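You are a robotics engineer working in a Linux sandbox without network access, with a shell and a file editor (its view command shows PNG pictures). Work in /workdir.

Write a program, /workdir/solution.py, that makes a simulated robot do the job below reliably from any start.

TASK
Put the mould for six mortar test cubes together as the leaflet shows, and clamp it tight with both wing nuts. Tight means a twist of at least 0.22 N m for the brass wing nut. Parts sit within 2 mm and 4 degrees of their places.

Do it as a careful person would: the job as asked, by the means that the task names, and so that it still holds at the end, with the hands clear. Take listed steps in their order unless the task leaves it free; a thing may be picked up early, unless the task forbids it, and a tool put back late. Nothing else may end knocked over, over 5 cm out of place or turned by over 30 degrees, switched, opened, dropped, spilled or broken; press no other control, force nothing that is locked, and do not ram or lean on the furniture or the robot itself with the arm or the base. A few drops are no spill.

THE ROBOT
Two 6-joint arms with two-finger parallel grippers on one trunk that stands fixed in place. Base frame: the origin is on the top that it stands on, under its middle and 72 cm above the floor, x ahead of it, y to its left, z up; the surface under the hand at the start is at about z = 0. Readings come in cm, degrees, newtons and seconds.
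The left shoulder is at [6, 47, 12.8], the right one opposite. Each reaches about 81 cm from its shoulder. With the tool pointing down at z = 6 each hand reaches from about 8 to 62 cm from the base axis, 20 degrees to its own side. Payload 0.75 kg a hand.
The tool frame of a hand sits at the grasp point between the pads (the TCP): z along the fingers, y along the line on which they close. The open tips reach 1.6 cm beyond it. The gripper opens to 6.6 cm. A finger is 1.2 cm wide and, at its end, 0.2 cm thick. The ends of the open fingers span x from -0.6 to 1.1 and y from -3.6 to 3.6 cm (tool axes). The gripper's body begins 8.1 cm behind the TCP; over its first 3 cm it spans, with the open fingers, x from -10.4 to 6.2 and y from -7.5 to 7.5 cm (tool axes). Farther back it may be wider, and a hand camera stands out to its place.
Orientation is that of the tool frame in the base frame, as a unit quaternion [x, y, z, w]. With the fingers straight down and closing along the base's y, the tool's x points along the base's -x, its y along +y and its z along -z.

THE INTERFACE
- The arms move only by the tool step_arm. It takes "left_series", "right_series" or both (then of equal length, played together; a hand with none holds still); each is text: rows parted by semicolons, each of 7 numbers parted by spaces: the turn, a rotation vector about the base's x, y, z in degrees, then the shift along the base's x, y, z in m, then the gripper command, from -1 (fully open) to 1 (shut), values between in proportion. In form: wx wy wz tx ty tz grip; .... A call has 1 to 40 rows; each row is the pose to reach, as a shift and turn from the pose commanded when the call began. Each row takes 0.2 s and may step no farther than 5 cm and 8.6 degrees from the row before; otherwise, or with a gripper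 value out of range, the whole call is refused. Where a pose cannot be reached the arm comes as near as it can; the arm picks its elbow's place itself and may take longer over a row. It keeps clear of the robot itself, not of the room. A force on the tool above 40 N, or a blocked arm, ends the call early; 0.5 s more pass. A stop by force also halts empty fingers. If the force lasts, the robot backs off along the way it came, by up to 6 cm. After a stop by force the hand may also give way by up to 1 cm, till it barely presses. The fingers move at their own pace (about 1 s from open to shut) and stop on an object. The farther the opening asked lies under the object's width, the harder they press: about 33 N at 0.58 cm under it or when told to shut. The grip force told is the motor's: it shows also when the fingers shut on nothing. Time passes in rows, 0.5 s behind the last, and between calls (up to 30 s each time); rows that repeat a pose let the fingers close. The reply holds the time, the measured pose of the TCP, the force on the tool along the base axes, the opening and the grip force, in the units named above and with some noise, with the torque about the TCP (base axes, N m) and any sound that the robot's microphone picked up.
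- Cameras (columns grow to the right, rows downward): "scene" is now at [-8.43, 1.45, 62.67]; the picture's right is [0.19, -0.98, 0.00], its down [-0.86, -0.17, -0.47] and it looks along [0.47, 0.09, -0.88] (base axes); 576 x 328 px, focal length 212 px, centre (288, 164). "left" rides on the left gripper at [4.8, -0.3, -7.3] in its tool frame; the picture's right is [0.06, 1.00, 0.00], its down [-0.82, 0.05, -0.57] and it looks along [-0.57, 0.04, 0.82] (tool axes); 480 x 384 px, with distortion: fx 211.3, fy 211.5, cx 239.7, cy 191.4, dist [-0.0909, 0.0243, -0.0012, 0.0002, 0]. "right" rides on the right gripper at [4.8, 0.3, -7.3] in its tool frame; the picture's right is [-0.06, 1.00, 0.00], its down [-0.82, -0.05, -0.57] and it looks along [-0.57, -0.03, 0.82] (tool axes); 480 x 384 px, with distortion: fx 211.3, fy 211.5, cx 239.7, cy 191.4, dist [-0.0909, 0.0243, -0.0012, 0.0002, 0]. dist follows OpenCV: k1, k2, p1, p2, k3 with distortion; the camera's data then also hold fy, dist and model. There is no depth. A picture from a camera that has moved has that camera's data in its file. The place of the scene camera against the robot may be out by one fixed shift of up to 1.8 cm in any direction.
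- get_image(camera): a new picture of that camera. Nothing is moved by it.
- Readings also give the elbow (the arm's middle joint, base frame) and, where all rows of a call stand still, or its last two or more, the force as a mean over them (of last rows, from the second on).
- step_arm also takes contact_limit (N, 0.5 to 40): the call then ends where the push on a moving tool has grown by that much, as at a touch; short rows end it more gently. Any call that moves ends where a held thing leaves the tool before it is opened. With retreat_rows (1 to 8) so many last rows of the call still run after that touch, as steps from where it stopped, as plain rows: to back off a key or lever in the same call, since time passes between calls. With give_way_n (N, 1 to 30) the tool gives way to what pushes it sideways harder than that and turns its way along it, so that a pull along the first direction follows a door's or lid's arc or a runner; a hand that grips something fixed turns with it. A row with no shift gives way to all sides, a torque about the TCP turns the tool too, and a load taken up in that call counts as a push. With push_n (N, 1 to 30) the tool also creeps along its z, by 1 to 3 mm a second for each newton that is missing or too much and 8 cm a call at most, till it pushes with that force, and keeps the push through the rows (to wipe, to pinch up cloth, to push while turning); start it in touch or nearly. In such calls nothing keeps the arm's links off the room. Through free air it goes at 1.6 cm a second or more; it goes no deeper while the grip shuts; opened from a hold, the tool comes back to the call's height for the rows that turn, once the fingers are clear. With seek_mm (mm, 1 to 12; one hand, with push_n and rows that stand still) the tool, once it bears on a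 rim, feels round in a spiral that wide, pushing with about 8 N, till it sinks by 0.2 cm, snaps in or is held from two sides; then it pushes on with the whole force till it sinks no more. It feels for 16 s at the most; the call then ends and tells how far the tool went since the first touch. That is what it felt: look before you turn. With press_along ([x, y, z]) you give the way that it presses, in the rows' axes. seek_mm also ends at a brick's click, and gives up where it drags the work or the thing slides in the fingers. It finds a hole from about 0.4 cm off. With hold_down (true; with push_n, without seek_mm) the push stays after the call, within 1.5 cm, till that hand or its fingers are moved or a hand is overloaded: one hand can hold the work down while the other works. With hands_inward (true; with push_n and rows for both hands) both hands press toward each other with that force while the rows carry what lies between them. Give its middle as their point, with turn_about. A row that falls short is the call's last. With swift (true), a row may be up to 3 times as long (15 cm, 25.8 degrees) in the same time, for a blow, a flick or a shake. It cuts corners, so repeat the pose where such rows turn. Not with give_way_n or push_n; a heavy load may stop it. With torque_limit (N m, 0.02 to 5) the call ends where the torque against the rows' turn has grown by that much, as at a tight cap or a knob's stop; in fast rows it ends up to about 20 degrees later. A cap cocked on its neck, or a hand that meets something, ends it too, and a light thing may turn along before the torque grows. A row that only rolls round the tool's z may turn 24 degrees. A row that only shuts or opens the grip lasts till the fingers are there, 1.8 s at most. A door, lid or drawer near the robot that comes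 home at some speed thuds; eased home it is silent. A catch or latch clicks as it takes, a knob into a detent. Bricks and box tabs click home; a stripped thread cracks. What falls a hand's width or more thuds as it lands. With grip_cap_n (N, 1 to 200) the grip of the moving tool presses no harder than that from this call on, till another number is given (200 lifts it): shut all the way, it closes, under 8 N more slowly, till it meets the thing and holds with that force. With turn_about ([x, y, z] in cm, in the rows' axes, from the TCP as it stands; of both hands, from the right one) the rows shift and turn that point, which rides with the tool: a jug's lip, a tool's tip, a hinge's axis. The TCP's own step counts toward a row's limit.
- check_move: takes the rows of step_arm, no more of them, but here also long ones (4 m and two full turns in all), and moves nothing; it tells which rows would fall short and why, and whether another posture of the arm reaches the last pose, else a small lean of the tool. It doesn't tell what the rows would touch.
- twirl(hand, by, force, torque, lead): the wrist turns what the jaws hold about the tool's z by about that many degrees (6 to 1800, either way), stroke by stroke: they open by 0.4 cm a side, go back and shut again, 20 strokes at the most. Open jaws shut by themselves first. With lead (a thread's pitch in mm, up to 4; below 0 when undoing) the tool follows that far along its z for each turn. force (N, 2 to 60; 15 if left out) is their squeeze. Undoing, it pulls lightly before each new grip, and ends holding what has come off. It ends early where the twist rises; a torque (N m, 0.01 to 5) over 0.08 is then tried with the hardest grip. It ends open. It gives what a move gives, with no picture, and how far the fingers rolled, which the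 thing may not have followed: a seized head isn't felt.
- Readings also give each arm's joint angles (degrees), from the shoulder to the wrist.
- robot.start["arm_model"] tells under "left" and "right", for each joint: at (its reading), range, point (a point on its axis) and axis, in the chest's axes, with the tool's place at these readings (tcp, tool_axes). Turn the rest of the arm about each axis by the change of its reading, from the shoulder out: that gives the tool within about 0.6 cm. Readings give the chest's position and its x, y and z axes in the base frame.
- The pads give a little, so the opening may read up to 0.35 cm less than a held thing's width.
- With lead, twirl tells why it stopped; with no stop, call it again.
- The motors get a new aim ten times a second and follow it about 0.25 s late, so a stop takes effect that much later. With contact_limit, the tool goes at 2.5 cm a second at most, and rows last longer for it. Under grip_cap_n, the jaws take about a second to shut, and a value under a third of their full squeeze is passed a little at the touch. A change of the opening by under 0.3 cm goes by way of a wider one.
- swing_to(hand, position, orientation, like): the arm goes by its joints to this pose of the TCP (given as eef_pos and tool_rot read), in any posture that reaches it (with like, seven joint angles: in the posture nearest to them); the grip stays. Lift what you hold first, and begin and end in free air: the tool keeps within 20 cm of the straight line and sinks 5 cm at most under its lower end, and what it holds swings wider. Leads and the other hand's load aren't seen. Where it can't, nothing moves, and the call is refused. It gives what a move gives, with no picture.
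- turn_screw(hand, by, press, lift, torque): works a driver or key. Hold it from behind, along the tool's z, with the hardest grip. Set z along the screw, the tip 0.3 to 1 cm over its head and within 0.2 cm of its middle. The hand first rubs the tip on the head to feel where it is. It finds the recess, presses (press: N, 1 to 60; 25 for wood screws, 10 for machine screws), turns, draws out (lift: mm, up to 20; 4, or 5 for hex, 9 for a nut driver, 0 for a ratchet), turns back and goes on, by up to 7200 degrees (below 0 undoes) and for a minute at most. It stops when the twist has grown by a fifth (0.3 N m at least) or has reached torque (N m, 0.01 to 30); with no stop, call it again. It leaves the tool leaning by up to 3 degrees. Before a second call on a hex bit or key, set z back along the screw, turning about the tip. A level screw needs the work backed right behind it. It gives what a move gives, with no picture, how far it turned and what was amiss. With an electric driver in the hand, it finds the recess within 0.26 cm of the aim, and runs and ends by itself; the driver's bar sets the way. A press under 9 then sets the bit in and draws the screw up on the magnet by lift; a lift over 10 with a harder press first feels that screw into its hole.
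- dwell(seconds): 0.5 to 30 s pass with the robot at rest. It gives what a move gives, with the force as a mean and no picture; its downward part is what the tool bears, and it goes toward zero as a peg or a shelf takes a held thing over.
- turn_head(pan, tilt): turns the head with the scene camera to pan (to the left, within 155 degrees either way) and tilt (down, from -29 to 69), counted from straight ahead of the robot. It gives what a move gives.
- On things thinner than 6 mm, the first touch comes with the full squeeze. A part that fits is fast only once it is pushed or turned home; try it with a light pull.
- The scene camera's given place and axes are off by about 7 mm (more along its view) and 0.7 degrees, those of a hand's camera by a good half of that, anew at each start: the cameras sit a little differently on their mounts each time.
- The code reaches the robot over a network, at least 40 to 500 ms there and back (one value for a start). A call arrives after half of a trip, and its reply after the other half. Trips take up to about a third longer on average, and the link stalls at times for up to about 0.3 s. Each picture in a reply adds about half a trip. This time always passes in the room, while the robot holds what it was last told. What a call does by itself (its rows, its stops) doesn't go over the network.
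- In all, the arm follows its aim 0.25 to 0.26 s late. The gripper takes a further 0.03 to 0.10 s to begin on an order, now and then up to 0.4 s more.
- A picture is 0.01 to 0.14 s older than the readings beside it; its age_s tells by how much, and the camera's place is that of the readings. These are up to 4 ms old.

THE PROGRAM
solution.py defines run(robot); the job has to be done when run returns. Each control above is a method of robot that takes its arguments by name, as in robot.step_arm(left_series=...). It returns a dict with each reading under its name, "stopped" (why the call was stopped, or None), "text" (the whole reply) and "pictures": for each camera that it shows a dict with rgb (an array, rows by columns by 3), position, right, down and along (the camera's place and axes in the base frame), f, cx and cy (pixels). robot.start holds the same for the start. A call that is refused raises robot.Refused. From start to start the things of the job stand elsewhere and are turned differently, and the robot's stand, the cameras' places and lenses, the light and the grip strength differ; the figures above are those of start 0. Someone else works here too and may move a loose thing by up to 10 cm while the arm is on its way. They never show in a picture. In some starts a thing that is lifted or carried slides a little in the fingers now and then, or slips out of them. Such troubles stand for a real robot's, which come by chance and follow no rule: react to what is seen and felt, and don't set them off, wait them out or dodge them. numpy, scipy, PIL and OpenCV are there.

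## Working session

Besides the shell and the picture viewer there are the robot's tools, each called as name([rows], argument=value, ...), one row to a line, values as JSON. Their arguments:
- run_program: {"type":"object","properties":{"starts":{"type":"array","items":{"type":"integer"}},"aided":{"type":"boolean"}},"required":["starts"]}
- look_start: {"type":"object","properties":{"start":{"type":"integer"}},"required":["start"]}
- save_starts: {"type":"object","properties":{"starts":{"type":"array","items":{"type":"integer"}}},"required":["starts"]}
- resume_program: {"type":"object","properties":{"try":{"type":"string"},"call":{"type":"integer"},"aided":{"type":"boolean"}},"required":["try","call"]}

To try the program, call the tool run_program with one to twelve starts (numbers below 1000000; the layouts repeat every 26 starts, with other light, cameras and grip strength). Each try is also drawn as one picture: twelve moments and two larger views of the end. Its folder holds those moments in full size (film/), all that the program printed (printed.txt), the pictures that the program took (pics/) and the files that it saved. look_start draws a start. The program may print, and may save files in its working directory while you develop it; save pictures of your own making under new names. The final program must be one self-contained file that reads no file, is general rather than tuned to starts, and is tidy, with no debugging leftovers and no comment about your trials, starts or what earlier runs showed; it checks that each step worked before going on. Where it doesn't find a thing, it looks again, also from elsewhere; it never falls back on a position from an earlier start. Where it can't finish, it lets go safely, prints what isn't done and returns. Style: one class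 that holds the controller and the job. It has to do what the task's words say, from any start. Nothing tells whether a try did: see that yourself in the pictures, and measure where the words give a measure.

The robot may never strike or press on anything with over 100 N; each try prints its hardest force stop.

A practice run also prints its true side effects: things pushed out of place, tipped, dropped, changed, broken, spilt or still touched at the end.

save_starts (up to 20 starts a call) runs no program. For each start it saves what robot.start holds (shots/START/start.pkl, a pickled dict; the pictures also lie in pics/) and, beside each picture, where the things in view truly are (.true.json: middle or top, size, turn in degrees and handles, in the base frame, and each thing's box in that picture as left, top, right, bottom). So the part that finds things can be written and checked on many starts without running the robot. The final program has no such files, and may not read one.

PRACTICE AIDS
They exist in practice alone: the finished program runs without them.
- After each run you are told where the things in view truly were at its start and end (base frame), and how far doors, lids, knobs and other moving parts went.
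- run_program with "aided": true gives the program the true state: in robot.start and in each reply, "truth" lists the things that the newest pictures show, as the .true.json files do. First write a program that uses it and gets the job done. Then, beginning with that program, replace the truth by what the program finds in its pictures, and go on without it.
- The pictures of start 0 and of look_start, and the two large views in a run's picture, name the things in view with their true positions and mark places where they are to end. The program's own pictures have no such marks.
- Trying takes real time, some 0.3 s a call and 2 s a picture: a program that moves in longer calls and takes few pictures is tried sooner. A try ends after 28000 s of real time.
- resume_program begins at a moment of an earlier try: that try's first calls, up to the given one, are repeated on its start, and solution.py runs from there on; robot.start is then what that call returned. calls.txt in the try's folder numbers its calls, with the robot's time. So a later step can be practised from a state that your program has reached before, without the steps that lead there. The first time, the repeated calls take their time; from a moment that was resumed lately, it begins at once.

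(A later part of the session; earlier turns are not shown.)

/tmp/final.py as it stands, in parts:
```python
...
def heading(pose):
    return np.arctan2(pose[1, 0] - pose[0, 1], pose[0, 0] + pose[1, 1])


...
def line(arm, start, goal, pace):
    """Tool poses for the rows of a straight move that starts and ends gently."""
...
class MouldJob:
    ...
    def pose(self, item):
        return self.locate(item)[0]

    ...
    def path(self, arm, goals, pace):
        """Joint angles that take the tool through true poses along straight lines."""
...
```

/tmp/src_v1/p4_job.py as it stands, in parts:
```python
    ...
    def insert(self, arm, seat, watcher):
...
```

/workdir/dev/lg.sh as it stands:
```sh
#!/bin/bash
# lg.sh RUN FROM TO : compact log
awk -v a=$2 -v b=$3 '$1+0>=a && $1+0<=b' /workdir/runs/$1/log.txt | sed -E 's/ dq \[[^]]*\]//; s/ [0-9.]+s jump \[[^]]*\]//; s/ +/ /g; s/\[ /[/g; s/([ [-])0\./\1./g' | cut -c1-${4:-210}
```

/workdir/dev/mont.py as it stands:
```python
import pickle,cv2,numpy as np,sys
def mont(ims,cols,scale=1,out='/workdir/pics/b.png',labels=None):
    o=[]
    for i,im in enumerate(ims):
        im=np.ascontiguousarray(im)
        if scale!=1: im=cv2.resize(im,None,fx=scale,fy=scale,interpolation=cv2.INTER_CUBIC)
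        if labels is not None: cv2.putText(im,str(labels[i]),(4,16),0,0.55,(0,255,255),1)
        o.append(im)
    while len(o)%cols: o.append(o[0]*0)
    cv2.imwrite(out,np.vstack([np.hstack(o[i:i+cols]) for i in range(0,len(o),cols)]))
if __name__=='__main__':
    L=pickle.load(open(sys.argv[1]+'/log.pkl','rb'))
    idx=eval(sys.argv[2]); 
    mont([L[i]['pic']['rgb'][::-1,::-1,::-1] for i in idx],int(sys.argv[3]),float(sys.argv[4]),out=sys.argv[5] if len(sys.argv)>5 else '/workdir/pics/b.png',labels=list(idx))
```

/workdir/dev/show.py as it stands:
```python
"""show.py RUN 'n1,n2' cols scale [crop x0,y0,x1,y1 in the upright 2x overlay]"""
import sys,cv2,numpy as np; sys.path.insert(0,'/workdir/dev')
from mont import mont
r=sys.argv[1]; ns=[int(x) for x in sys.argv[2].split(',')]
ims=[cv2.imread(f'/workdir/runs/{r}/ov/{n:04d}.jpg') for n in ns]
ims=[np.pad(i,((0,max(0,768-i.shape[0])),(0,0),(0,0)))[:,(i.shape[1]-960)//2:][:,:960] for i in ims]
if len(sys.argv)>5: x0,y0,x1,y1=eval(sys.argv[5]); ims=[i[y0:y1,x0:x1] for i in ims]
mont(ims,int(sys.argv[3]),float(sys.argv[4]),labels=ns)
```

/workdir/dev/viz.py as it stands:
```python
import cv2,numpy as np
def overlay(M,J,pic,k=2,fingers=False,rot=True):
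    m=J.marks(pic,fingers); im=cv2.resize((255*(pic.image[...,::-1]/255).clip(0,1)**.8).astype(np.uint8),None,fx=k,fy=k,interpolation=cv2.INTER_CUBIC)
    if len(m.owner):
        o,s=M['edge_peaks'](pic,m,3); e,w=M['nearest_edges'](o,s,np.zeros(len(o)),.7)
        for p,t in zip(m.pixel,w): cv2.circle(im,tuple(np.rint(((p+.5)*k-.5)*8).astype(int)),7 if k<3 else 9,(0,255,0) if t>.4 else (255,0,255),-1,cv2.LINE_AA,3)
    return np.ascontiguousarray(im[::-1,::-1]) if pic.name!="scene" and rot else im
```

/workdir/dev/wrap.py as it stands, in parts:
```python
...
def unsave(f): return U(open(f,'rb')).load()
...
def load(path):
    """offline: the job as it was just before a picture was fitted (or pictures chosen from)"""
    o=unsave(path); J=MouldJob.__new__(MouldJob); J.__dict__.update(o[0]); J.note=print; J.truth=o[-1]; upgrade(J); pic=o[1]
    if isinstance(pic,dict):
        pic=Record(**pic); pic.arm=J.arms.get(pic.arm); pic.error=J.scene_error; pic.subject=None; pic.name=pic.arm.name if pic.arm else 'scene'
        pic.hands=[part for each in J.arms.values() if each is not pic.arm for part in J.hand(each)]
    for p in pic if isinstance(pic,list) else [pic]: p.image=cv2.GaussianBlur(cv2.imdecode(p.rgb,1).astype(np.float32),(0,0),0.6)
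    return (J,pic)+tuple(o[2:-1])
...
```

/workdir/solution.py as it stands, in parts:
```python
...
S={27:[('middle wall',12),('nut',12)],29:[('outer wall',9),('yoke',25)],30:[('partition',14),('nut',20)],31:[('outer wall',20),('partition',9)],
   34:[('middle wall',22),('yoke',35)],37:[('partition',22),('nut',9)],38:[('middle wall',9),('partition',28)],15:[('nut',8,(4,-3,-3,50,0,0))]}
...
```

View /workdir/runs/027_start15/film.png

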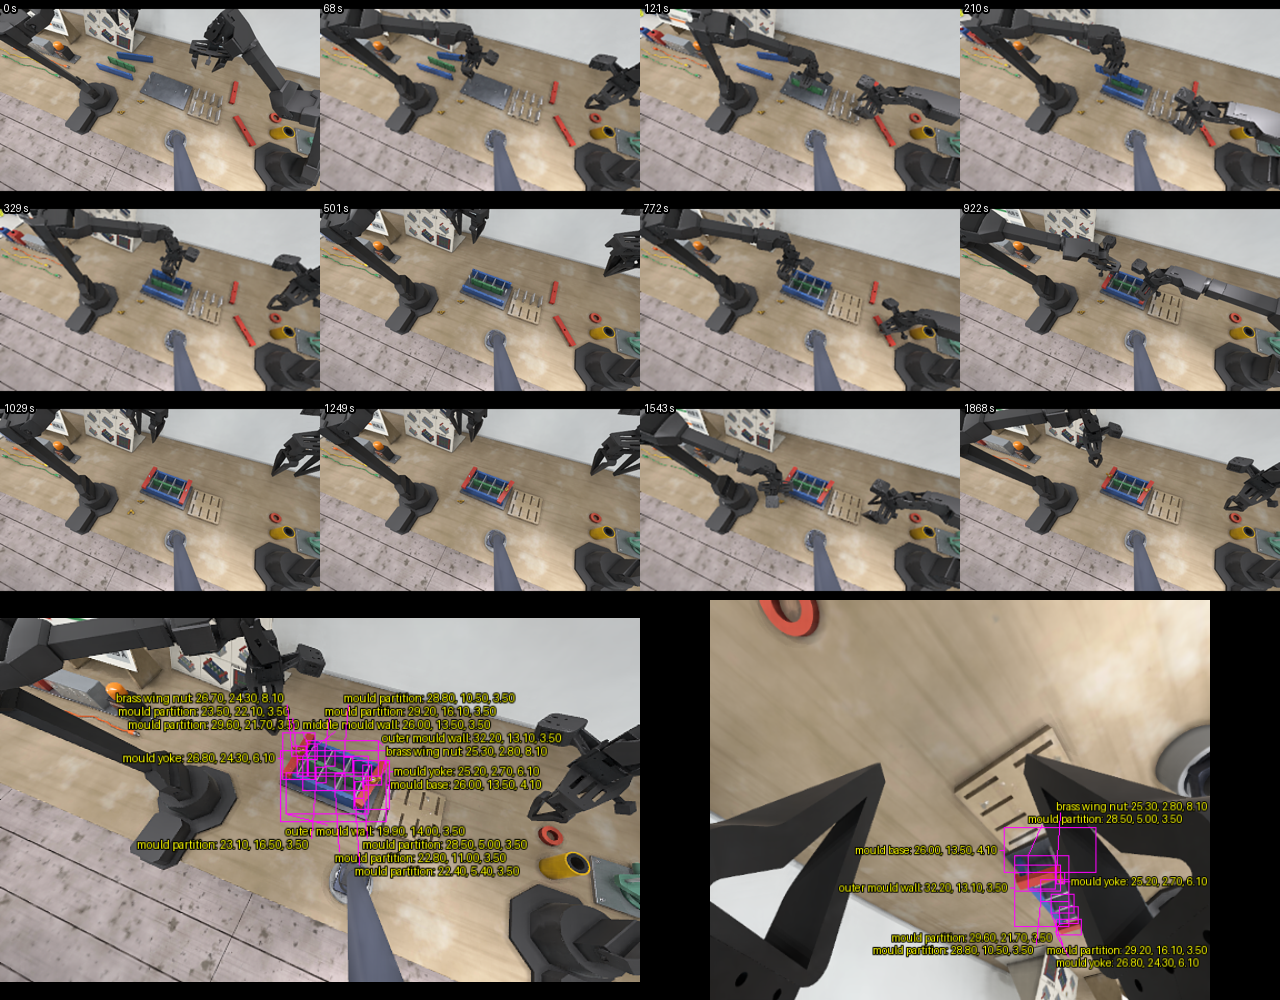

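```bash
cd /workdir && dev/lg.sh 027_start15 612 680 230; sed -n 615,660p runs/027_start15/calls.txt | cut -c1-200; ls runs/027_start15/ov | awk '$1+0>=612 && $1+0<=680' | grep jpg | tr '\n' ' '
```

```text
612 t1170 mv l 6 at [25.24 2.82 11.36] err [.06 -.06 .03 .27 -.05 .12] F [9.20 -19.90 1.20] 
613 t1172 mv l 6 at [25.30 2.80 11.09] err [.12 -.08 .12 -.06 -.18 .13] F [6.90 -19.00 .90] 
614 t1174 mv l 6 at [25.24 2.85 10.85] err [.06 -.04 .12 -.13 -.20 -.14] F [6.30 -16.40 1.70] 
614 t1174 offset [-.07 .04 1.83 .12 .20 -.14]
615 t1177 mv l 10 P at [25.22 2.87 9.74] err [.04 -.01 .32 -.18 -.11 .06] F [4.00 -7.70 16.80] 
616 t1177 see l pa2:74/98 pa6:71/100 mi10:79/65 ou11:83/68 ou12:84/88 yo13:83/176 nu15:88/78 l-held [.02 -.02 -.17 4.12 1.65 .04] 
616 t1177 lowered .40 [-.02 -.01 .79 -.93 .00 .13]
618 t1179 choose nut [37]
618 t1179 chose .6s pa2:78/99 pa6:70/100 mi10:83/66 ou11:83/68 ou12:87/90 yo13:82/178 nu15:87/86
618 t1179 nut [.01 -.01 .76 -.16 -.01 .37]
621 t1184 see l pl0:58/83 pa3:88/25 pa4:89/14 pa5:87/12 pa6:84/18 pa7:80/12 mi10:83/108 ou11:14/40 ou12:76/106 yo13:17/144 yo14:80/76 nu15:88/81 
623 t1187 mv l 8 at [24.90 3.00 8.22] err [-.30 .31 -1.81 .00 -5.49 -24.40] F [8.40 -20.30 .30] stopped in row 6 (left hand): the arm was blocked (hand on something outside); the commanded pose is now the measured one
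625 t1190 mv l 8 at [24.75 2.95 8.24] err [-.45 .26 -1.79 .41 -4.51 -24.60] F [8.30 -20.60 2.00] stopped in row 6 (left hand): the arm was blocked (hand on something outside); the commanded pose is now the measured one
627 t1192 mv l 8 at [24.63 2.92 8.26] err [-.57 .22 -1.75 .06 -3.84 -24.31] F [8.90 -19.70 1.80] stopped in row 6 (left hand): the arm was blocked (hand on something outside); the commanded pose is now the measured one
629 t1195 mv l 8 at [24.55 2.95 8.30] err [-.64 .24 -1.70 -.41 -3.69 -24.39] F [8.10 -19.90 .60] stopped in row 6 (left hand): the arm was blocked (hand on something outside); the commanded pose is now the measured one
631 t1197 mv l 8 at [24.47 2.92 8.34] err [-.73 .20 -1.66 -.38 -3.58 -24.55] F [9.00 -19.70 1.20] stopped in row 6 (left hand): the arm was blocked (hand on something outside); the commanded pose is now the measured one
636 t1204 choose nut [-17]
636 t1204 chose .7s pa2:87/27 pa4:83/12 pa6:66/117 pa7:73/102 pa8:20/23 mi10:79/147 ou11:9/32 ou12:86/28 yo13:28/110 nu15:25/83
636 t1204 choose nut [-17 -16 -10 30 -9 -20 -18 -14]
636 t1204 chose 6.0s pa2:88/33 pa4:85/12 pa6:66/117 pa7:73/102 pa8:18/23 mi10:80/145 ou11:8/32 ou12:80/38 yo13:29/116 nu15:85/74
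636 t1204 nut [-.01 -.01 .79 -.09 -.06 .49]
639 t1214 see l pl0:51/81 pa3:85/25 pa4:89/14 pa5:87/12 pa6:87/22 pa7:75/16 mi10:86/108 ou11:9/32 ou12:75/99 yo13:15/137 yo14:80/84 nu15:88/84 
641 t1218 mv l 8 at [24.34 2.91 8.22] err [-.87 .23 -1.81 -.53 -4.51 -24.75] F [9.10 -20.20 .70] stopped in row 6 (left hand): the arm was blocked (hand on something outside); the commanded pose is now the measured one
643 t1220 mv l 8 at [24.27 2.86 8.21] err [-.94 .17 -1.81 -.22 -3.93 -24.83] F [8.60 -19.70 .40] stopped in row 6 (left hand): the arm was blocked (hand on something outside); the commanded pose is now the measured one
645 t1222 mv l 8 at [24.23 2.82 8.21] err [-.99 .13 -1.80 .04 -3.32 -24.68] F [8.20 -18.20 -.40] stopped in row 6 (left hand): the arm was blocked (hand on something outside); the commanded pose is now the measured one
647 t1225 mv l 8 at [24.10 2.83 8.27] err [-1.11 .13 -1.73 -.12 -3.02 -24.67] F [8.80 -20.40 1.60] stopped in row 6 (left hand): the arm was blocked (hand on something outside); the commanded pose is now the measured one
649 t1228 mv l 8 at [24.05 2.84 8.27] err [-1.16 .13 -1.73 -.58 -3.12 -24.73] F [9.00 -19.50 1.40] stopped in row 6 (left hand): the arm was blocked (hand on something outside); the commanded pose is now the measured one
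654 t1234 choose nut [-17]
654 t1234 chose .6s pa2:77/23 pa4:77/20 pa6:74/105 pa7:81/100 pa8:51/22 mi10:77/138 ou11:49/49 ou12:75/25 yo13:25/115 nu15:25/83
654 t1234 choose nut [-17 -16 -8 11 0 -20 -17 -12]
654 t1234 chose 4.9s pa2:78/31 pa4:77/20 pa6:74/105 pa7:81/100 pa8:50/22 mi10:77/138 ou11:49/49 ou12:75/33 yo13:23/122 nu15:63/62
654 t1234 LOST nut 15 [25.20 2.80 7.81] ['fill' 'mount' 'screw_down' 'unhand_nut' 'expect'] None
655 t1244 mv l 16 at [24.65 22.59 34.49] err [-.37 .57 .48 -1.22 -1.32 .01] F [.00 -1.50 -8.40] 
656 t1248 mv r 14 at [25.23 -21.94 34.08] err [.24 .06 .08 -.07 -.09 .06] F [-10.20 -10.30 -15.00] 
658 t1249 see s pl0:58/38 mi10:78/53 ou11:81/52 ou12:73/48 yo13:37/30 yo14:83/29 nu16:81/13 
658 t1249 leads [[.82 29.62 2.36 2.00] [.55 25.20 2.81 2.00] [.57 31.33 2.98 .76] [.20 27.86 2.87 .76] [.17 29.55 4.36 .76] [.17 29.57 .53 .76] [.23 33.07 1.57 .76]]
659 t1253 mv l 13 at [24.11 3.68 13.09] err [-.11 .16 -.27 .22 .18 -.19] F [-4.10 14.60 -.70] 
661 t1254 see l pl0:3/45 pa2:88/15 pa3:84/17 pa4:86/17 pa5:74/12 pa6:85/26 pa7:84/82 pa8:77/61 mi10:80/188 ou12:83/122 yo13:26/92 yo14:90/16 
662 t1259 mv l 14 at [28.15 5.07 14.37] err [.06 -.17 -.23 .05 -.02 -.20] F [-12.20 21.20 -6.80] 
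663 t1259 see l pa2:80/35 pa3:77/34 pa4:73/65 pa6:84/33 pa7:82/42 mi10:78/92 ou11:65/79 ou12:82/159 yo13:16/122 
664 t1263 mv l 13 at [31.77 7.70 13.38] err [.06 .23 .02 -.24 -.56 .16] F [13.10 -15.50 1.40] 
665 t1263 see l pl0:28/60 pa2:86/32 pa3:68/81 pa7:80/23 mi10:81/132 ou11:82/109 ou12:72/105 yo13:17/93 
665 t1263 found [[.89 25.72 2.54 9.07] [.89 25.74 2.57 8.84] [.89 25.70 2.94 9.20] [.88 25.39 2.92 8.93]]
665 t1263 choose nut [54 24 -15 -14 0 10 2 5 -7 -12 34 67 0 13 -4 0 -16 -4 13 12 -1 -2 -5 -6 35 42 32 -11 -35 -12 -4 5 8 10 -14 4 12 -9 -6 -2 17 -1 -17 -24 -21 13 14 21 -30 68 67 0 0]
665 t1263 chose 24.9s nu15:87/161
665 t1263 chosen True .87 [1.00 .06 .00 25.27 -.06 1.00 -.01 2.77 -.00 .01 1.00 7.75]
666 t1263 see l pl0:45/56 pa2:84/30 pa3:67/78 pa7:76/23 mi10:80/128 ou11:82/113 ou12:78/102 yo13:19/85 nu15:88/52 
667 t1295 mv l 10 at [25.10 2.78 12.06] err [-.06 -.03 .08 -.05 .00 .15] F [1.90 -2.60 6.30] 
669 t1300 mv r 16 at [19.69 -16.69 13.27] err [-.03 -.25 .22 -.21 .28 -.43] F [.10 1.30 7.20] 
670 t1300 see r pl0:83/62 mi10:75/21 ou11:80/31 ou12:72/49 yo13:37/87 yo14:80/34 nu15:89/24 
671 t1300 choose nut [33]
671 t1300 chose .5s pa2:87/47 pa6:80/40 mi10:84/63 ou11:57/70 ou12:85/87 yo13:18/161 nu15:88/76
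671 t1300 nut [.04 .01 .92 .14 .03 1.10]
673 t1305 see l pl0:40/76 pa2:77/12 pa3:84/27 pa4:90/14 pa5:89/12 pa6:85/15 pa7:70/29 pa8:90/13 pa9:89/12 mi10:88/83 ou11:70/85 ou12:57/78 yo13:14/161 yo14:85/102 nu15:87/78 
674 t1308 mv l 6 at [25.18 2.67 9.85] err [-.04 -.13 -.19 .31 -.08 -.36] F [2.00 -4.60 5.10] 
675 t1309 mv l 2 at [25.25 2.81 10.14] err [.03 .01 .10 .01 -.10 .06] F [8.30 -20.30 .30] 
679 t1320 choose nut [35]
679 t1320 chose .8s pa2:80/47 pa3:79/69 pa6:64/18 pa7:83/52 mi10:81/181 ou11:59/59 ou12:70/24 yo13:25/115 nu15:88/83
679 t1320 nut [.07 -.00 .75 -.12 -.10 109.01]
615 1176.9 s step_arm
616 1177.0 s get_image
617 1179.1 s step_arm
618 1179.2 s get_image
619 1182.8 s step_arm
620 1183.6 s swing_to
621 1183.7 s get_image
622 1186.5 s step_arm
623 1187.3 s swing_to
624 1189.0 s step_arm
625 1189.8 s swing_to
626 1191.6 s step_arm
627 1192.4 s swing_to
628 1194.1 s step_arm
629 1194.9 s swing_to
630 1196.6 s step_arm
631 1197.4 s swing_to
632 1198.6 s step_arm
633 1201.8 s step_arm
634 1202.6 s swing_to
635 1204.0 s step_arm
636 1204.1 s get_image
637 1213.1 s step_arm
638 1213.9 s swing_to
639 1214.0 s get_image
640 1216.7 s step_arm
641 1217.5 s swing_to
642 1219.2 s step_arm
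643 1220.0 s swing_to
644 1221.7 s step_arm
645 1222.5 s swing_to
646 1224.2 s step_arm
647 1225.1 s swing_to
648 1226.8 s step_arm
649 1227.6 s swing_to
650 1228.8 s step_arm
651 1231.7 s step_arm
652 1232.5 s swing_to
653 1233.9 s step_arm
654 1234.0 s get_image
655 1243.9 s step_arm
656 1247.6 s step_arm
657 1248.6 s turn_head
658 1248.7 s get_image
659 1253.0 s step_arm
660 1254.2 s step_arm
0616.jpg 0618.jpg 0621.jpg 0636.jpg 0639.jpg 0654.jpg 0658.jpg 0661.jpg 0663.jpg 0665.jpg 0666.jpg 0670.jpg 0671.jpg 0673.jpg 0679.jpg 
```

```bash
cd /workdir && python3 dev/show.py 027_start15 616,618,621,636,639,671 3 0.55; python3 - <<'E'
import sys; sys.path.insert(0,'/workdir/dev')
from wrap import *
for n in ('0616','0618c','0621','0636c','0639'):
    o=load(f'/workdir/runs/027_start15/ov/{n}.pkl'); J=o[0]; a=J.left
    print(n,'q',a.joints/DEG,'aim',a.aim/DEG,'sag',a.sag/DEG,'band',a.band/DEG,J.pose(a)[:3,3],heading(J.pose(a)@DOWN)/DEG,a.opening)
print(a.limits/DEG)
E
```

```text
0616 q [ 66.60  24.86  80.21  -0.04  72.07 -26.08] aim [ 66.66  23.59  81.76  -0.16  70.49 -26.31] sag [ 0.05 -2.71  1.10 -0.35 -1.24 -0.23] band [0.14 1.18 0.25 0.08 0.14 0.20] [25.17  2.84  9.75] -93.7116333222982 3.8
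0618c q [ 66.65  25.34  80.30  -0.01  71.97 -25.96] aim [ 66.66  23.59  81.76  -0.16  70.49 -26.31] sag [ 0.05 -2.71  1.10 -0.35 -1.24 -0.23] band [0.14 1.18 0.25 0.08 0.14 0.20] [25.13  2.85  9.31] -93.64250076827531 5.6
0621 q [ 67.24  24.52  84.18  -1.74  67.16 130.53] aim [ 67.23  22.40  84.31  -1.96  67.06 131.08] sag [ 0.05 -2.71  1.10 -0.35 -1.24 -0.23] band [0.14 1.18 0.25 0.08 0.14 0.20] [24.99  3.07  8.07] 61.42017882777404 5.72
0636c q [66.48 25.42 82.70  1.12 69.52 53.83] aim [66.54 22.99 82.70  1.01 69.44 53.85] sag [ 0.05 -2.71  1.10 -0.35 -1.24 -0.23] band [0.14 1.18 0.25 0.08 0.14 0.20] [24.77  3.11  8.00] -13.25963054407882 5.55
0639 q [ 67.31  24.43  83.97  -0.09  67.90 130.34] aim [ 67.36  22.28  84.00  -0.17  68.05 131.04] sag [ 0.05 -2.71  1.10 -0.35 -1.24 -0.23] band [0.14 1.18 0.25 0.08 0.14 0.20] [24.42  3.03  8.20] 61.84964467879853 5.74
[[-175.00  175.00]
 [-104.00   70.00]
 [   2.00  178.00]
 [-175.00  175.00]
 [-105.00  126.00]
 [-175.00  175.00]]
```

View /workdir/pics/b.png

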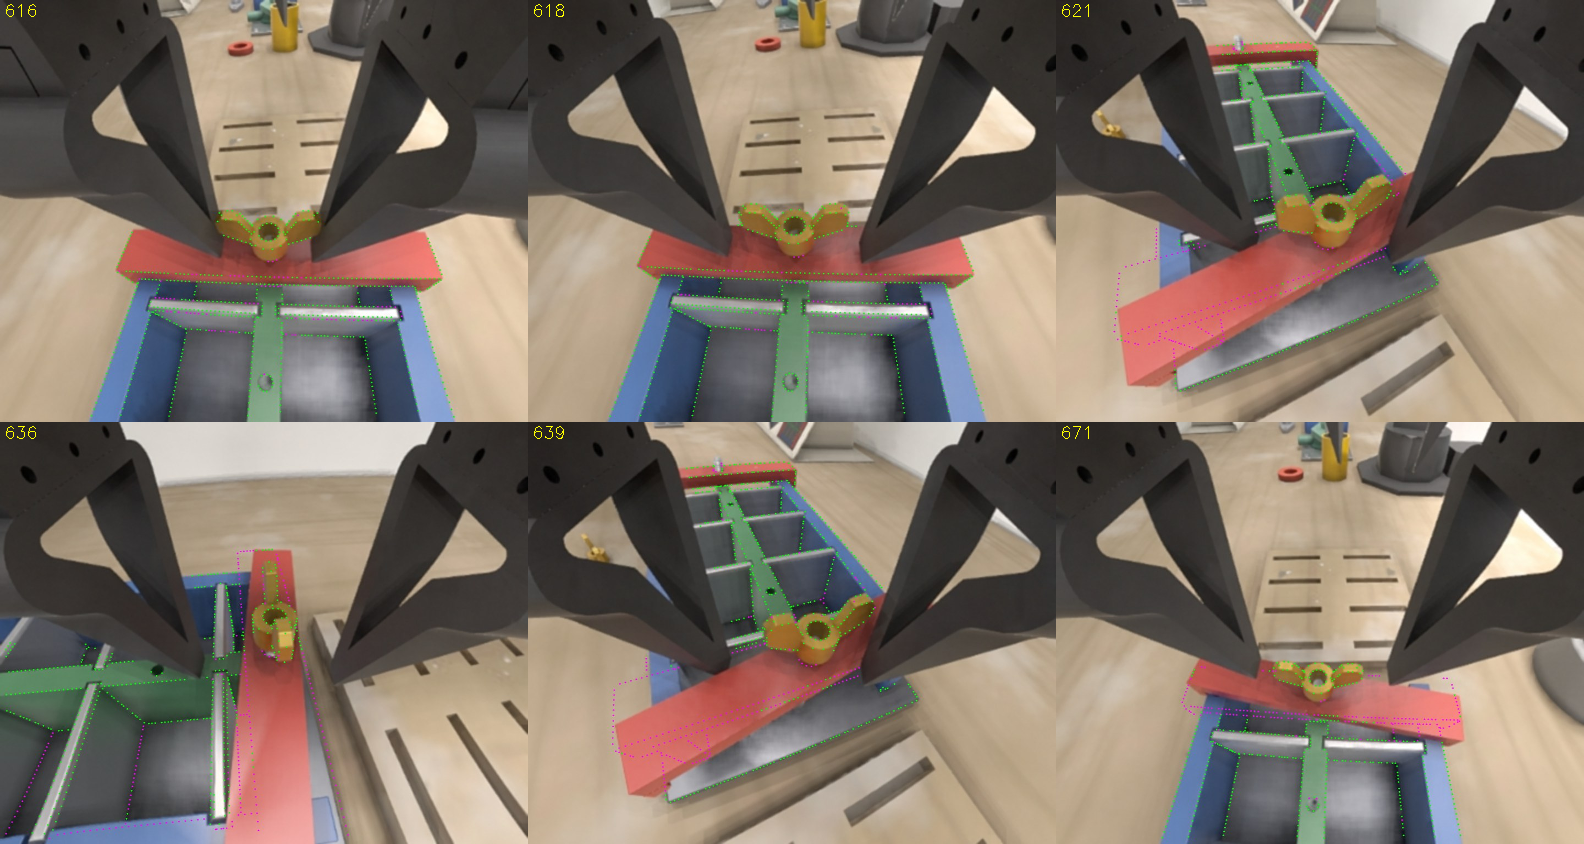

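```bash
cd /workdir && awk '$1+0>=590 && $1+0<=616' runs/027_start15/log.txt | grep " mv" | sed -E 's/ +/ /g; s/\[ /[/g; s/([ [-])0\./\1./g' | cut -c1-220; python3 - <<'E'
import sys; sys.path.insert(0,'/workdir/dev')
from wrap import *
for f in sorted(glob.glob('/workdir/runs/027_start15/ov/*.pkl')):
    n=int(f.split('/')[-1][:4])
    if 570<=n<=618:
        o=unsave(f); a=o[0]['left']
        print(n,'q',a.joints/DEG,'aim-q',(a.aim-a.joints)/DEG,'sag',a.sag/DEG)
E
```

```text
591 t1132 mv l 23 at [11.65 9.96 7.47] err [-.42 .07 -.21 .42 1.26 -1.05] dq [-.00 .37 -.01 1.29 .41 -1.62] F [.20 -.30 5.30] 
595 t1138 mv l 6 at [11.93 9.73 4.66] err [-.19 -.07 -.04 .05 .45 -.32] dq [.07 .19 -.18 .51 .15 -.51] F [2.00 -1.20 6.70] 
597 t1139 mv l 2 at [12.03 9.82 4.79] err [-.08 .02 .09 -.23 .02 -.09] dq [.08 -.27 .20 .09 -.15 -.06] F [2.60 -15.50 -2.90] 
598 t1142 mv l 8 at [12.03 9.87 2.16] err [-.09 .07 -.12 .26 .11 .02] dq [.08 .15 .04 .07 .08 .05] F [-.20 -1.00 6.10] 
602 t1148 mv l 7 at [12.06 9.99 4.21] err [-.02 .11 -.01 -.05 -.11 .14] dq [.05 -.21 .34 -.12 -.21 .24] F [.90 -.50 -9.90] 
605 t1160 mv l 47 at [25.07 2.89 11.82] err [-.15 .09 -.19 1.59 .03 .17] dq [.38 .81 -.97 -.65 1.62 .67] F [-7.30 18.00 -4.70] 
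607 t1164 mv r 14 at [19.94 -16.40 13.00] err [.19 .08 -.04 -.33 .06 .12] dq [-.26 .51 -.49 .00 .36 -.35] F [-.40 1.40 8.60] 
609 t1166 mv l 2 at [25.07 2.94 11.87] err [-.12 .05 -.06 1.12 .19 -.28] dq [.22 .60 -.87 -.27 1.37 -.01] F [5.70 -16.20 -1.10] 
612 t1170 mv l 6 at [25.24 2.82 11.36] err [.06 -.06 .03 .27 -.05 .12] dq [.03 .30 -.55 -.16 .48 .19] F [9.20 -19.90 1.20] 
613 t1172 mv l 6 at [25.30 2.80 11.09] err [.12 -.08 .12 -.06 -.18 .13] dq [-.03 .11 -.40 -.15 .16 .13] F [6.90 -19.00 .90] 
614 t1174 mv l 6 at [25.24 2.85 10.85] err [.06 -.04 .12 -.13 -.20 -.14] dq [.00 -.08 -.10 -.13 -.01 -.10] F [6.30 -16.40 1.70] 
615 t1177 mv l 10 P at [25.22 2.87 9.74] err [.04 -.01 .32 -.18 -.11 .06] dq [-.02 -.26 -.21 -.03 .25 .05] F [4.00 -7.70 16.80] 
570 q [114.27   0.47 136.44 -20.64  68.01 -33.08] aim-q [ 0.37 -2.07  1.03 -0.32 -0.17 -0.64] sag [ 0.18 -3.03  0.59 -0.26  0.11 -0.67]
572 q [114.86   4.36 137.93 -21.98  63.29 -30.39] aim-q [ 0.22 -1.99  0.92 -0.18 -0.02 -0.56] sag [ 0.25 -3.05  0.66 -0.23  0.11 -0.53]
579 q [114.96   4.67 137.91 -21.95  63.42 -30.04] aim-q [ 0.10 -1.63  0.97  0.51 -0.82 -0.19] sag [ 0.44 -2.72  0.72  0.41 -0.54  0.03]
581 q [115.14   1.10 136.85 -20.53  67.28 -31.26] aim-q [ 0.12 -4.17  0.41  0.01  0.27 -1.28] sag [ 0.43 -2.92  0.73  0.07 -0.15 -0.49]
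585 q [ 96.79   7.66 122.78 -44.15  49.92 116.57] aim-q [ 0.32 -0.73  0.19 -0.62  1.39 -0.18] sag [ 0.32 -1.82 -0.44 -0.36  1.53 -0.54]
590 q [ 96.92   5.24 126.86 -48.48  46.19 118.11] aim-q [ 0.44 -2.35 -1.04  0.03  2.23 -0.96] sag [ 0.51 -1.40 -0.68 -0.00  1.95 -0.78]
593 q [ 79.03   9.83 107.99   5.19  62.42  81.28] aim-q [ 0.44 -0.76 -0.45 -1.22  1.65  0.68] sag [ 0.51 -1.62 -0.67 -0.77  1.71  0.19]
596 q [ 79.12  12.53 110.04   4.46  57.34  82.47] aim-q [ 0.58 -0.79 -0.07 -1.42  1.27  0.95] sag [ 0.51 -1.73 -0.56 -1.08  1.62  0.50]
599 q [ 79.12  15.04 111.99   3.98  52.89  83.01] aim-q [ 0.37 -0.69 -0.36 -1.33  1.39  0.76] sag [ 0.46 -1.66 -0.71 -1.18  1.66  0.50]
601 q [ 79.11  15.05 112.23   3.93  52.58  83.04] aim-q [ 0.37 -0.70 -0.60 -1.29  1.70  0.73] sag [ 0.46 -1.66 -0.71 -1.18  1.66  0.50]
603 q [ 79.13  12.53 110.99   3.87  56.35  83.26] aim-q [ 0.35 -2.66 -1.16 -1.20  1.88  0.50] sag [ 0.46 -1.53 -0.91 -1.11  1.79  0.36]
606 q [ 66.73  24.85  76.10  -0.19  77.71 -25.96] aim-q [ 0.09 -1.34  0.10 -0.46 -0.55 -0.34] sag [ 0.18 -2.10 -0.05 -0.77 -0.05 -0.11]
608 q [ 66.69  24.92  75.90  -0.09  77.78 -26.10] aim-q [ 0.13 -1.41  0.30 -0.57 -0.63 -0.20] sag [ 0.18 -2.10 -0.05 -0.77 -0.05 -0.11]
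610 q [ 66.78  24.63  76.40  -0.15  77.55 -26.49] aim-q [-0.27 -3.80  1.07 -0.30 -1.53 -0.50] sag [ 0.05 -2.46  0.47 -0.61 -0.87 -0.11]
611 q [ 66.78  24.63  76.40  -0.15  77.55 -26.49] aim-q [-0.27 -3.80  1.07 -0.30 -1.53 -0.50] sag [ 0.05 -2.46  0.47 -0.61 -0.87 -0.11]
616 q [ 66.60  24.86  80.21  -0.04  72.07 -26.08] aim-q [ 0.06 -1.26  1.56 -0.13 -1.58 -0.23] sag [ 0.05 -2.71  1.10 -0.35 -1.24 -0.23]
618 q [ 66.65  25.34  80.30  -0.01  71.97 -25.96] aim-q [ 0.01 -1.75  1.47 -0.15 -1.48 -0.35] sag [ 0.05 -2.71  1.10 -0.35 -1.24 -0.23]
```

```bash
cd /workdir && cat > /tmp/sag.py <<'E'
import sys; sys.path.insert(0,'/workdir/dev')
from wrap import *
import matplotlib; matplotlib.use('Agg'); import matplotlib.pyplot as plt
runs=sorted(glob.glob('/workdir/runs/027_*'))
fig,ax=plt.subplots(len(runs),2,figsize=(18,14))
for r,axs in zip(runs,ax):
    N=[];S={'left':[],'right':[]};L={'left':[],'right':[]}
    for f in sorted(glob.glob(r+'/ov/*.pkl')):
        o=unsave(f); N.append(int(f.split('/')[-1][:4]))
        for k in S: S[k].append(o[0][k].sag/DEG); L[k].append(bool(o[0][k].load))
    for k,a in zip(S,axs):
        a.plot(N,np.array(S[k]),lw=.9); a.plot(N,np.array(L[k])*.5-4,'k',lw=.5); a.set_ylim(-4.2,2.5); a.set_ylabel(r[-7:]); a.grid()
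        for l in open(r+'/calls.txt'):
            if 'swing_to' in l: a.axvline(int(l.split()[0]),c='gray',lw=.4)
plt.tight_layout(); plt.savefig('/workdir/pics/b.png',dpi=85)
E
python3 /tmp/sag.py 2>&1 | tail -3
```

```text
    import matplotlib; matplotlib.use('Agg'); import matplotlib.pyplot as plt
    ^^^^^^^^^^^^^^^^^
ModuleNotFoundError: No module named 'matplotlib'
```

```bash
cd /workdir && cat > /tmp/sag.py <<'E'
import sys; sys.path.insert(0,'/workdir/dev')
from wrap import *
runs=sorted(glob.glob('/workdir/runs/'+sys.argv[1]+'_*'))
H=130; im=np.full((H*len(runs),1700,3),255,np.uint8); C=[(0,0,0),(0,0,255),(0,160,0),(255,0,0),(0,160,255),(200,0,200)]
for i,r in enumerate(runs):
    N=[];S={'left':[],'right':[]};L={'left':[],'right':[]}
    for f in sorted(glob.glob(r+'/ov/*.pkl')):
        o=unsave(f); N.append(int(f.split('/')[-1][:4]))
        for k in S: S[k].append(o[0][k].sag/DEG); L[k].append(bool(o[0][k].load))
    N=np.array(N)*.85
    for j,k in enumerate(S):
        Yy=lambda v:i*H+50-np.array(v)*18
        for g in(-3,-2,-1,0,1,2): cv2.line(im,(j*850,int(Yy(g))),(j*850+840,int(Yy(g))),(150,)*3 if g==0 else (225,)*3)
        for l in open(r+'/calls.txt'):
            if 'swing_to' in l: x=int(j*850+int(l.split()[0])*.85); cv2.line(im,(x,i*H),(x,i*H+10),(0,0,0))
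        for q in range(6): cv2.polylines(im,[np.c_[j*850+N,Yy(np.array(S[k])[:,q])].astype(np.int32)],False,C[q],1,16)
        cv2.polylines(im,[np.c_[j*850+N,Yy(np.array(L[k])*.4-4.2)].astype(np.int32)],False,(90,90,90),1)
        cv2.putText(im,r[-7:]+k,(j*850+700,i*H+115),0,.45,(0,0,0))
cv2.imwrite('/workdir/pics/b.png',im)
E
python3 /tmp/sag.py 027 2>&1 | tail -3
```

```text
(no output)
```

View /workdir/pics/b.png

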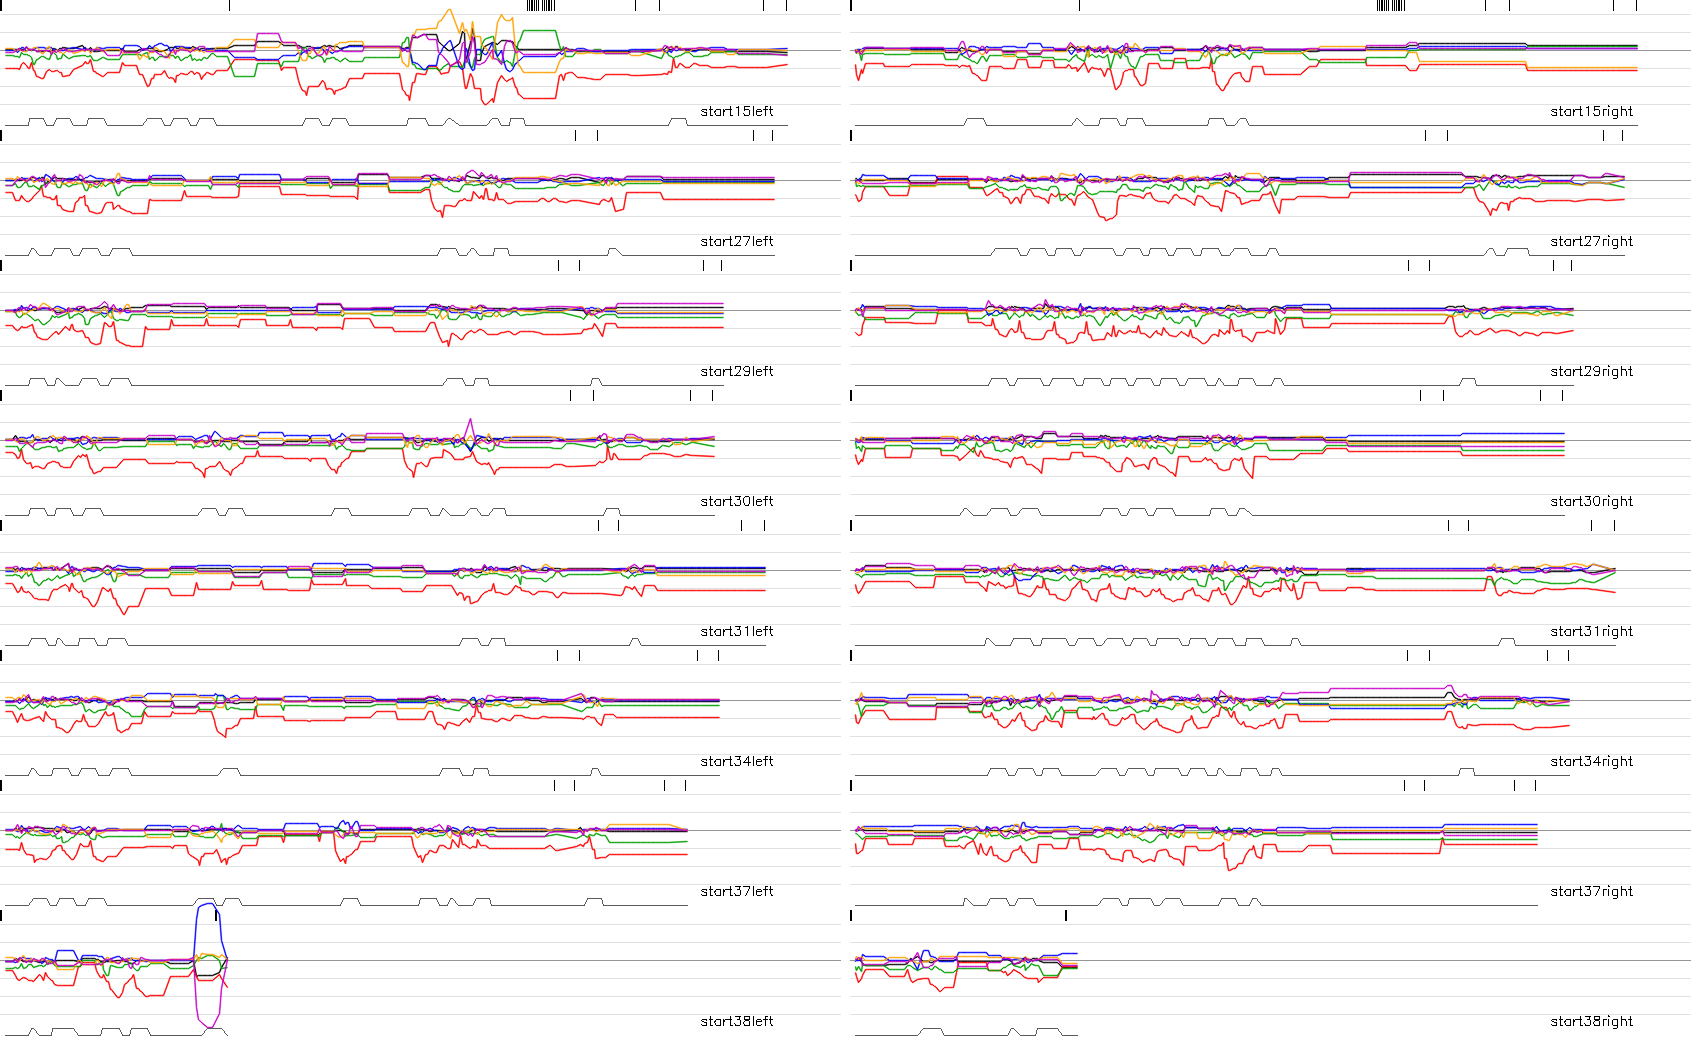

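```bash
cd /workdir && f(){ awk -v a=$2 -v b=$3 '$1+0>=a && $1+0<=b' runs/$1/log.txt | grep -v " see" | sed -E 's/ +/ /g; s/\[ /[/g; s/([ [-])0\./\1./g' | cut -c1-240; }; f 027_start15 466 490; echo; f 027_start38 205 300; tail -5 runs/027_start38/printed.txt
```

```text
466 t850 mv r 6 at [40.14 -3.77 3.10] err [.14 -.07 .11 .30 -.23 -.36] dq [-.16 -.34 .42 .03 -.47 .15] F [8.20 9.30 1.50] 
467 t852 mv r 8 P at [40.04 -3.75 2.09] err [.03 -.05 .06 -.24 -.08 .24] dq [.02 .04 -.20 -.22 .30 -.14] F [.60 -1.00 4.70] 
469 t856 mv r 8 at [39.95 -3.80 5.57] err [-.01 -.02 -.01 -.04 -.03 .32] dq [.01 -.02 .05 -.05 .01 -.30] F [.10 -.30 -8.60] 
470 t856 plan yoke left 20.00 2.40 .00 left 19.97 2.40 .00 True [26.64 24.27 5.21]
471 t861 mv r 20 at [22.96 -28.12 22.94] err [-.04 -.11 .94 1.23 -1.15 -.10] dq [-.12 -1.37 -.63 .02 .31 .01] F [8.90 10.90 5.80] 
472 t866 mv l 20 at [39.32 -3.37 6.60] err [-.29 -.13 -.77 1.02 1.14 -.25] dq [.21 1.43 -1.38 .08 1.42 .39] F [-10.60 12.40 1.20] 
475 t870 mv l 6 at [40.01 -3.74 4.12] err [-.09 .01 -.26 .15 .25 -.25] dq [.01 .24 .02 .17 .09 -.27] F [2.10 -3.60 6.60] 
477 t873 mv l 7 at [40.21 -3.75 2.15] err [.10 .01 -.14 .22 .10 .19] dq [-.05 .37 -.47 -.17 .28 .28] F [.20 .50 5.70] 
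479 t875 grip yoke 2.35 [-.03 -.08 .00 .09 -.30 .27]
481 t878 mv l 7 at [40.12 -3.61 3.26] err [-.03 .22 -1.05 .48 .29 .39] dq [-.05 .43 1.11 -.03 -1.04 .05] F [10.80 -13.50 -9.30] 
484 t889 mv l 46 at [26.65 24.34 10.74] err [.12 .03 -.14 -1.01 .11 -.11] dq [-.76 -.29 .60 .75 -1.34 -.91] F [-1.40 -1.30 5.60] 
486 t894 mv r 15 at [21.02 5.02 12.38] err [-.18 -.03 -.65 -.96 .28 .07] dq [.20 .69 -.09 -.15 .38 .23] F [-5.60 -18.90 -2.20] 
489 t897 mv l 2 at [26.46 24.34 11.30] err [-.03 -.01 .28 -.91 -.45 .07] dq [-.02 -.85 .36 .04 -.50 .15] F [2.70 -3.00 -11.30] 

206 t446 mv r 13 at [28.39 -9.48 14.32] err [-.11 .02 -.28 .09 .14 .37] dq [.09 -.02 .58 .10 -.56 -.30] F [-10.40 -18.30 -5.70] 
208 t450 mv r 13 at [22.52 -10.99 13.45] err [-.06 .15 .09 .17 .14 -.23] dq [.08 .12 -.36 .18 .17 .22] F [6.10 15.30 2.10] 
209 t450 found [[.79 24.90 -15.34 2.11] [.76 25.15 -15.64 1.78] [.75 24.90 -15.47 2.26] [.75 25.33 -15.28 3.18]]
209 t450 choose partition [23 43 26 50 -17 -1 -5 -2 26 30 28 44 19 5 8 10 0 -25 -26 -18 -17 -4 -13 -3 -3]
209 t450 chose 9.0s pa2:75/165
209 t450 chosen True .75 [1.00 .02 .07 24.65 .07 .04 -1.00 -12.35 -.02 1.00 .04 1.54]
210 t450 plan partition right 5.14 5.50 10 left .05 .60 10 True [27.80 2.25 1.00]
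212 t497 mv r 37 at [24.97 -15.16 7.56] err [.03 .01 .07 .06 -.03 -.18] dq [-.03 -.06 -.06 -.01 .04 .15] F [2.60 2.10 6.10] 
214 t501 mv r 7 at [25.13 -15.07 4.44] err [.07 -.09 -.03 -.04 .04 -.26] dq [-.17 -.01 .07 .01 -.02 .09] F [.90 3.80 6.60] 
216 t506 mv r 2 at [25.08 -15.10 4.42] err [.01 -.11 -.02 -.08 -.08 -.07] dq [-.05 -.10 .18 -.14 -.07 .10] F [6.80 12.30 -1.80] 
217 t508 mv r 6 at [25.03 -14.89 2.99] err [-.00 .10 -.03 .15 -.06 .30] dq [.06 .10 -.07 .09 -.15 -.31] F [2.70 1.70 6.30] 
219 t511 grip partition 5.39 [-.05 .04 .02 -.45 -.33 .29]
221 t514 mv r 7 at [24.88 -15.05 4.83] err [-.15 -.00 -.25 -.38 .20 .20] dq [.21 .36 .02 -.06 .04 .04] F [-.60 -1.20 -11.20] 
223 t520 mv l 10 at [23.09 28.04 22.44] err [.09 .05 .44 -.77 -.56 .10] dq [-.28 -.61 -.32 .08 -.04 -.18] F [7.50 -9.70 6.10] 
227 t536 mv r 59 at [26.76 -1.32 24.80] err [.10 -.14 -.27 -.29 .19 .05] dq [-.28 .06 .27 .44 .14 -.56] F [-6.30 -13.10 -6.00] 
230 t549 mv l 42 at [25.80 7.46 28.07] err [.35 .01 -.77 1.66 .74 .87] dq [-.01 .94 -.38 -2.13 .61 2.38] F [-6.50 11.30 -4.80] 
233 t553 mv l 6 at [26.05 4.87 26.72] err [.17 .05 -.35 .89 .37 .25] dq [-.13 .41 -.28 -1.10 .60 1.14] F [-5.50 11.60 -4.20] 
235 t556 mv l 2 at [25.99 4.81 27.38] err [.08 -.08 .35 -.45 -.22 .25] dq [.05 -.10 -.31 -.23 -.23 .38] F [10.20 -12.10 4.70] 
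236 t558 mv l 9 at [26.48 2.22 24.86] err [.08 .05 -.30 .12 -.00 .26] dq [-.02 .11 .40 .08 -.48 -.09] F [-6.10 11.60 -3.30] 
238 t560 mv l 2 at [26.57 2.10 25.13] err [.15 .00 .15 .03 .10 .35] dq [-.09 .02 -.35 -.79 .16 1.03] F [-.20 -2.50 6.30] 
239 t562 mv l 2 at [26.43 2.13 24.87] err [.00 .02 -.10 .16 -.01 .27] dq [.13 -.00 .12 -.66 -.24 .76] F [3.80 -3.40 5.10] 
240 t563 mv l 2 at [26.26 2.02 25.06] err [-.17 -.08 .07 -.06 .03 -.54] dq [.05 .02 -.12 .62 .37 -.77] F [-4.90 7.00 -2.20] 
241 t564 mv l 2 at [26.52 2.13 24.96] err [.08 .02 -.03 -.17 .01 .08] dq [-.13 .01 .13 .59 -.16 -.57] F [3.80 -5.40 2.60] 
243 t566 grip partition .53 [-.10 -.03 -.01 .11 -.11 .05]
246 t571 mv r 9 at [25.92 -4.12 27.93] err [-.01 -.01 .47 -.05 .17 .18] dq [-.13 -.02 -.93 -.06 1.12 .20] F [6.80 13.30 2.50] 
247 t574 mv r 8 at [23.81 -13.21 36.04] err [-.21 -.16 .34 .45 -.16 -.03] dq [.10 -.57 .05 .00 -.01 .21] F [-.90 2.00 -9.30] 
249 t584 mv r 44 at [22.93 -27.99 22.25] err [-.08 .01 .25 .48 -.68 -.06] dq [.31 -.63 .07 -.21 -.25 .38] F [6.50 9.90 7.30] 
251 t587 TEXT ['left hand out of reach, approached as far as the arm can: row 6 (row 6: joint 6 at its end (1 is at the shoulder); short by 2.6 cm and .0 degrees)']
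252 t587 mv l 58 at [25.34 12.04 25.13] err [-3.45 9.73 10.87 -32.97 74.93 151.74] dq [-15.68 -49.14 58.67 53.95 -52.17 -239.70] F [7.90 -13.30 -.30] it fell short
253 t590 mv l 8 at [25.08 14.18 30.32] err [-.26 .14 .17 -.47 -.24 -.63] dq [-.21 -.57 .40 1.05 .29 -1.30] F [1.10 -2.90 -11.30] 
255 t597 mv l 55 at [23.99 19.68 29.38] err [-3.69 17.52 16.37 27.58 -.46 -78.43] dq [3.23 -32.56 17.97 -17.45 19.63 -83.50] F [1.60 -6.90 5.20] it fell short
257 t600 mv l 8 at [23.14 21.44 33.77] err [-.81 -.21 -.73 .44 5.75 -5.89] dq [-1.16 -.12 .48 4.86 .16 -5.95] F [2.30 -7.10 6.30] it fell short
259 t606 mv l 21 at [11.59 .03 7.16] err [-.40 .33 -.75 .78 2.29 -1.17] dq [-.50 .37 .77 2.38 -.29 -2.43] F [.50 -2.80 5.00] 
261 t609 mv l 6 at [11.92 -.15 5.38] err [-.08 .13 -.28 .63 1.09 -.53] dq [-.36 .37 -.13 1.13 .40 -1.35] F [1.20 -2.90 5.30] 
262 t610 mv l 2 at [12.06 -.18 5.35] err [.06 .09 -.29 .51 .59 -.41] dq [-.31 .39 -.11 .60 .21 -.97] F [2.50 -14.70 -4.40] 
263 t612 mv l 2 at [12.04 -.18 5.38] err [.04 .08 -.25 .48 .25 -.36] dq [-.15 .34 -.09 .24 .21 -.61] F [2.40 -11.60 -6.80] 
264 t613 mv l 2 at [11.98 -.24 5.55] err [-.03 .01 -.07 -.20 -.01 .18] dq [.03 -.09 .30 -.01 -.39 .25] F [2.10 -14.90 -5.10] 
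265 t615 mv l 7 P at [12.03 -.36 4.93] err [.02 -.11 .26 -.32 -.13 .10] dq [.03 -.20 -.19 -.11 .07 .17] F [.30 -4.10 8.70] 
267 t619 mv l 8 at [12.15 -.38 8.55] err [.11 -.01 .16 -.18 -.12 .04] dq [-.09 -.18 -.01 -.11 -.01 -.02] F [.20 .00 -9.80] 
270 t626 mv l 17 at [22.93 28.09 22.72] err [-.06 .09 .73 -.94 -1.07 -.49] dq [.13 -1.20 -.36 -.20 .11 -.37] F [8.10 -10.70 4.30] 
271 t627 mv r 2 at [22.97 -28.11 21.89] err [-.02 -.11 -.11 .05 .02 -.22] dq [-.15 -.20 .38 .04 -.21 .07] F [-7.00 -6.20 -7.50] 
41 lost middle wall send
induced partition
196 lost partition send
Stopped, as the left arm was stopped on its way: it fell short. Not done: the partitions, the yokes, the wing nuts.
end call 271 t627 cpu150
```

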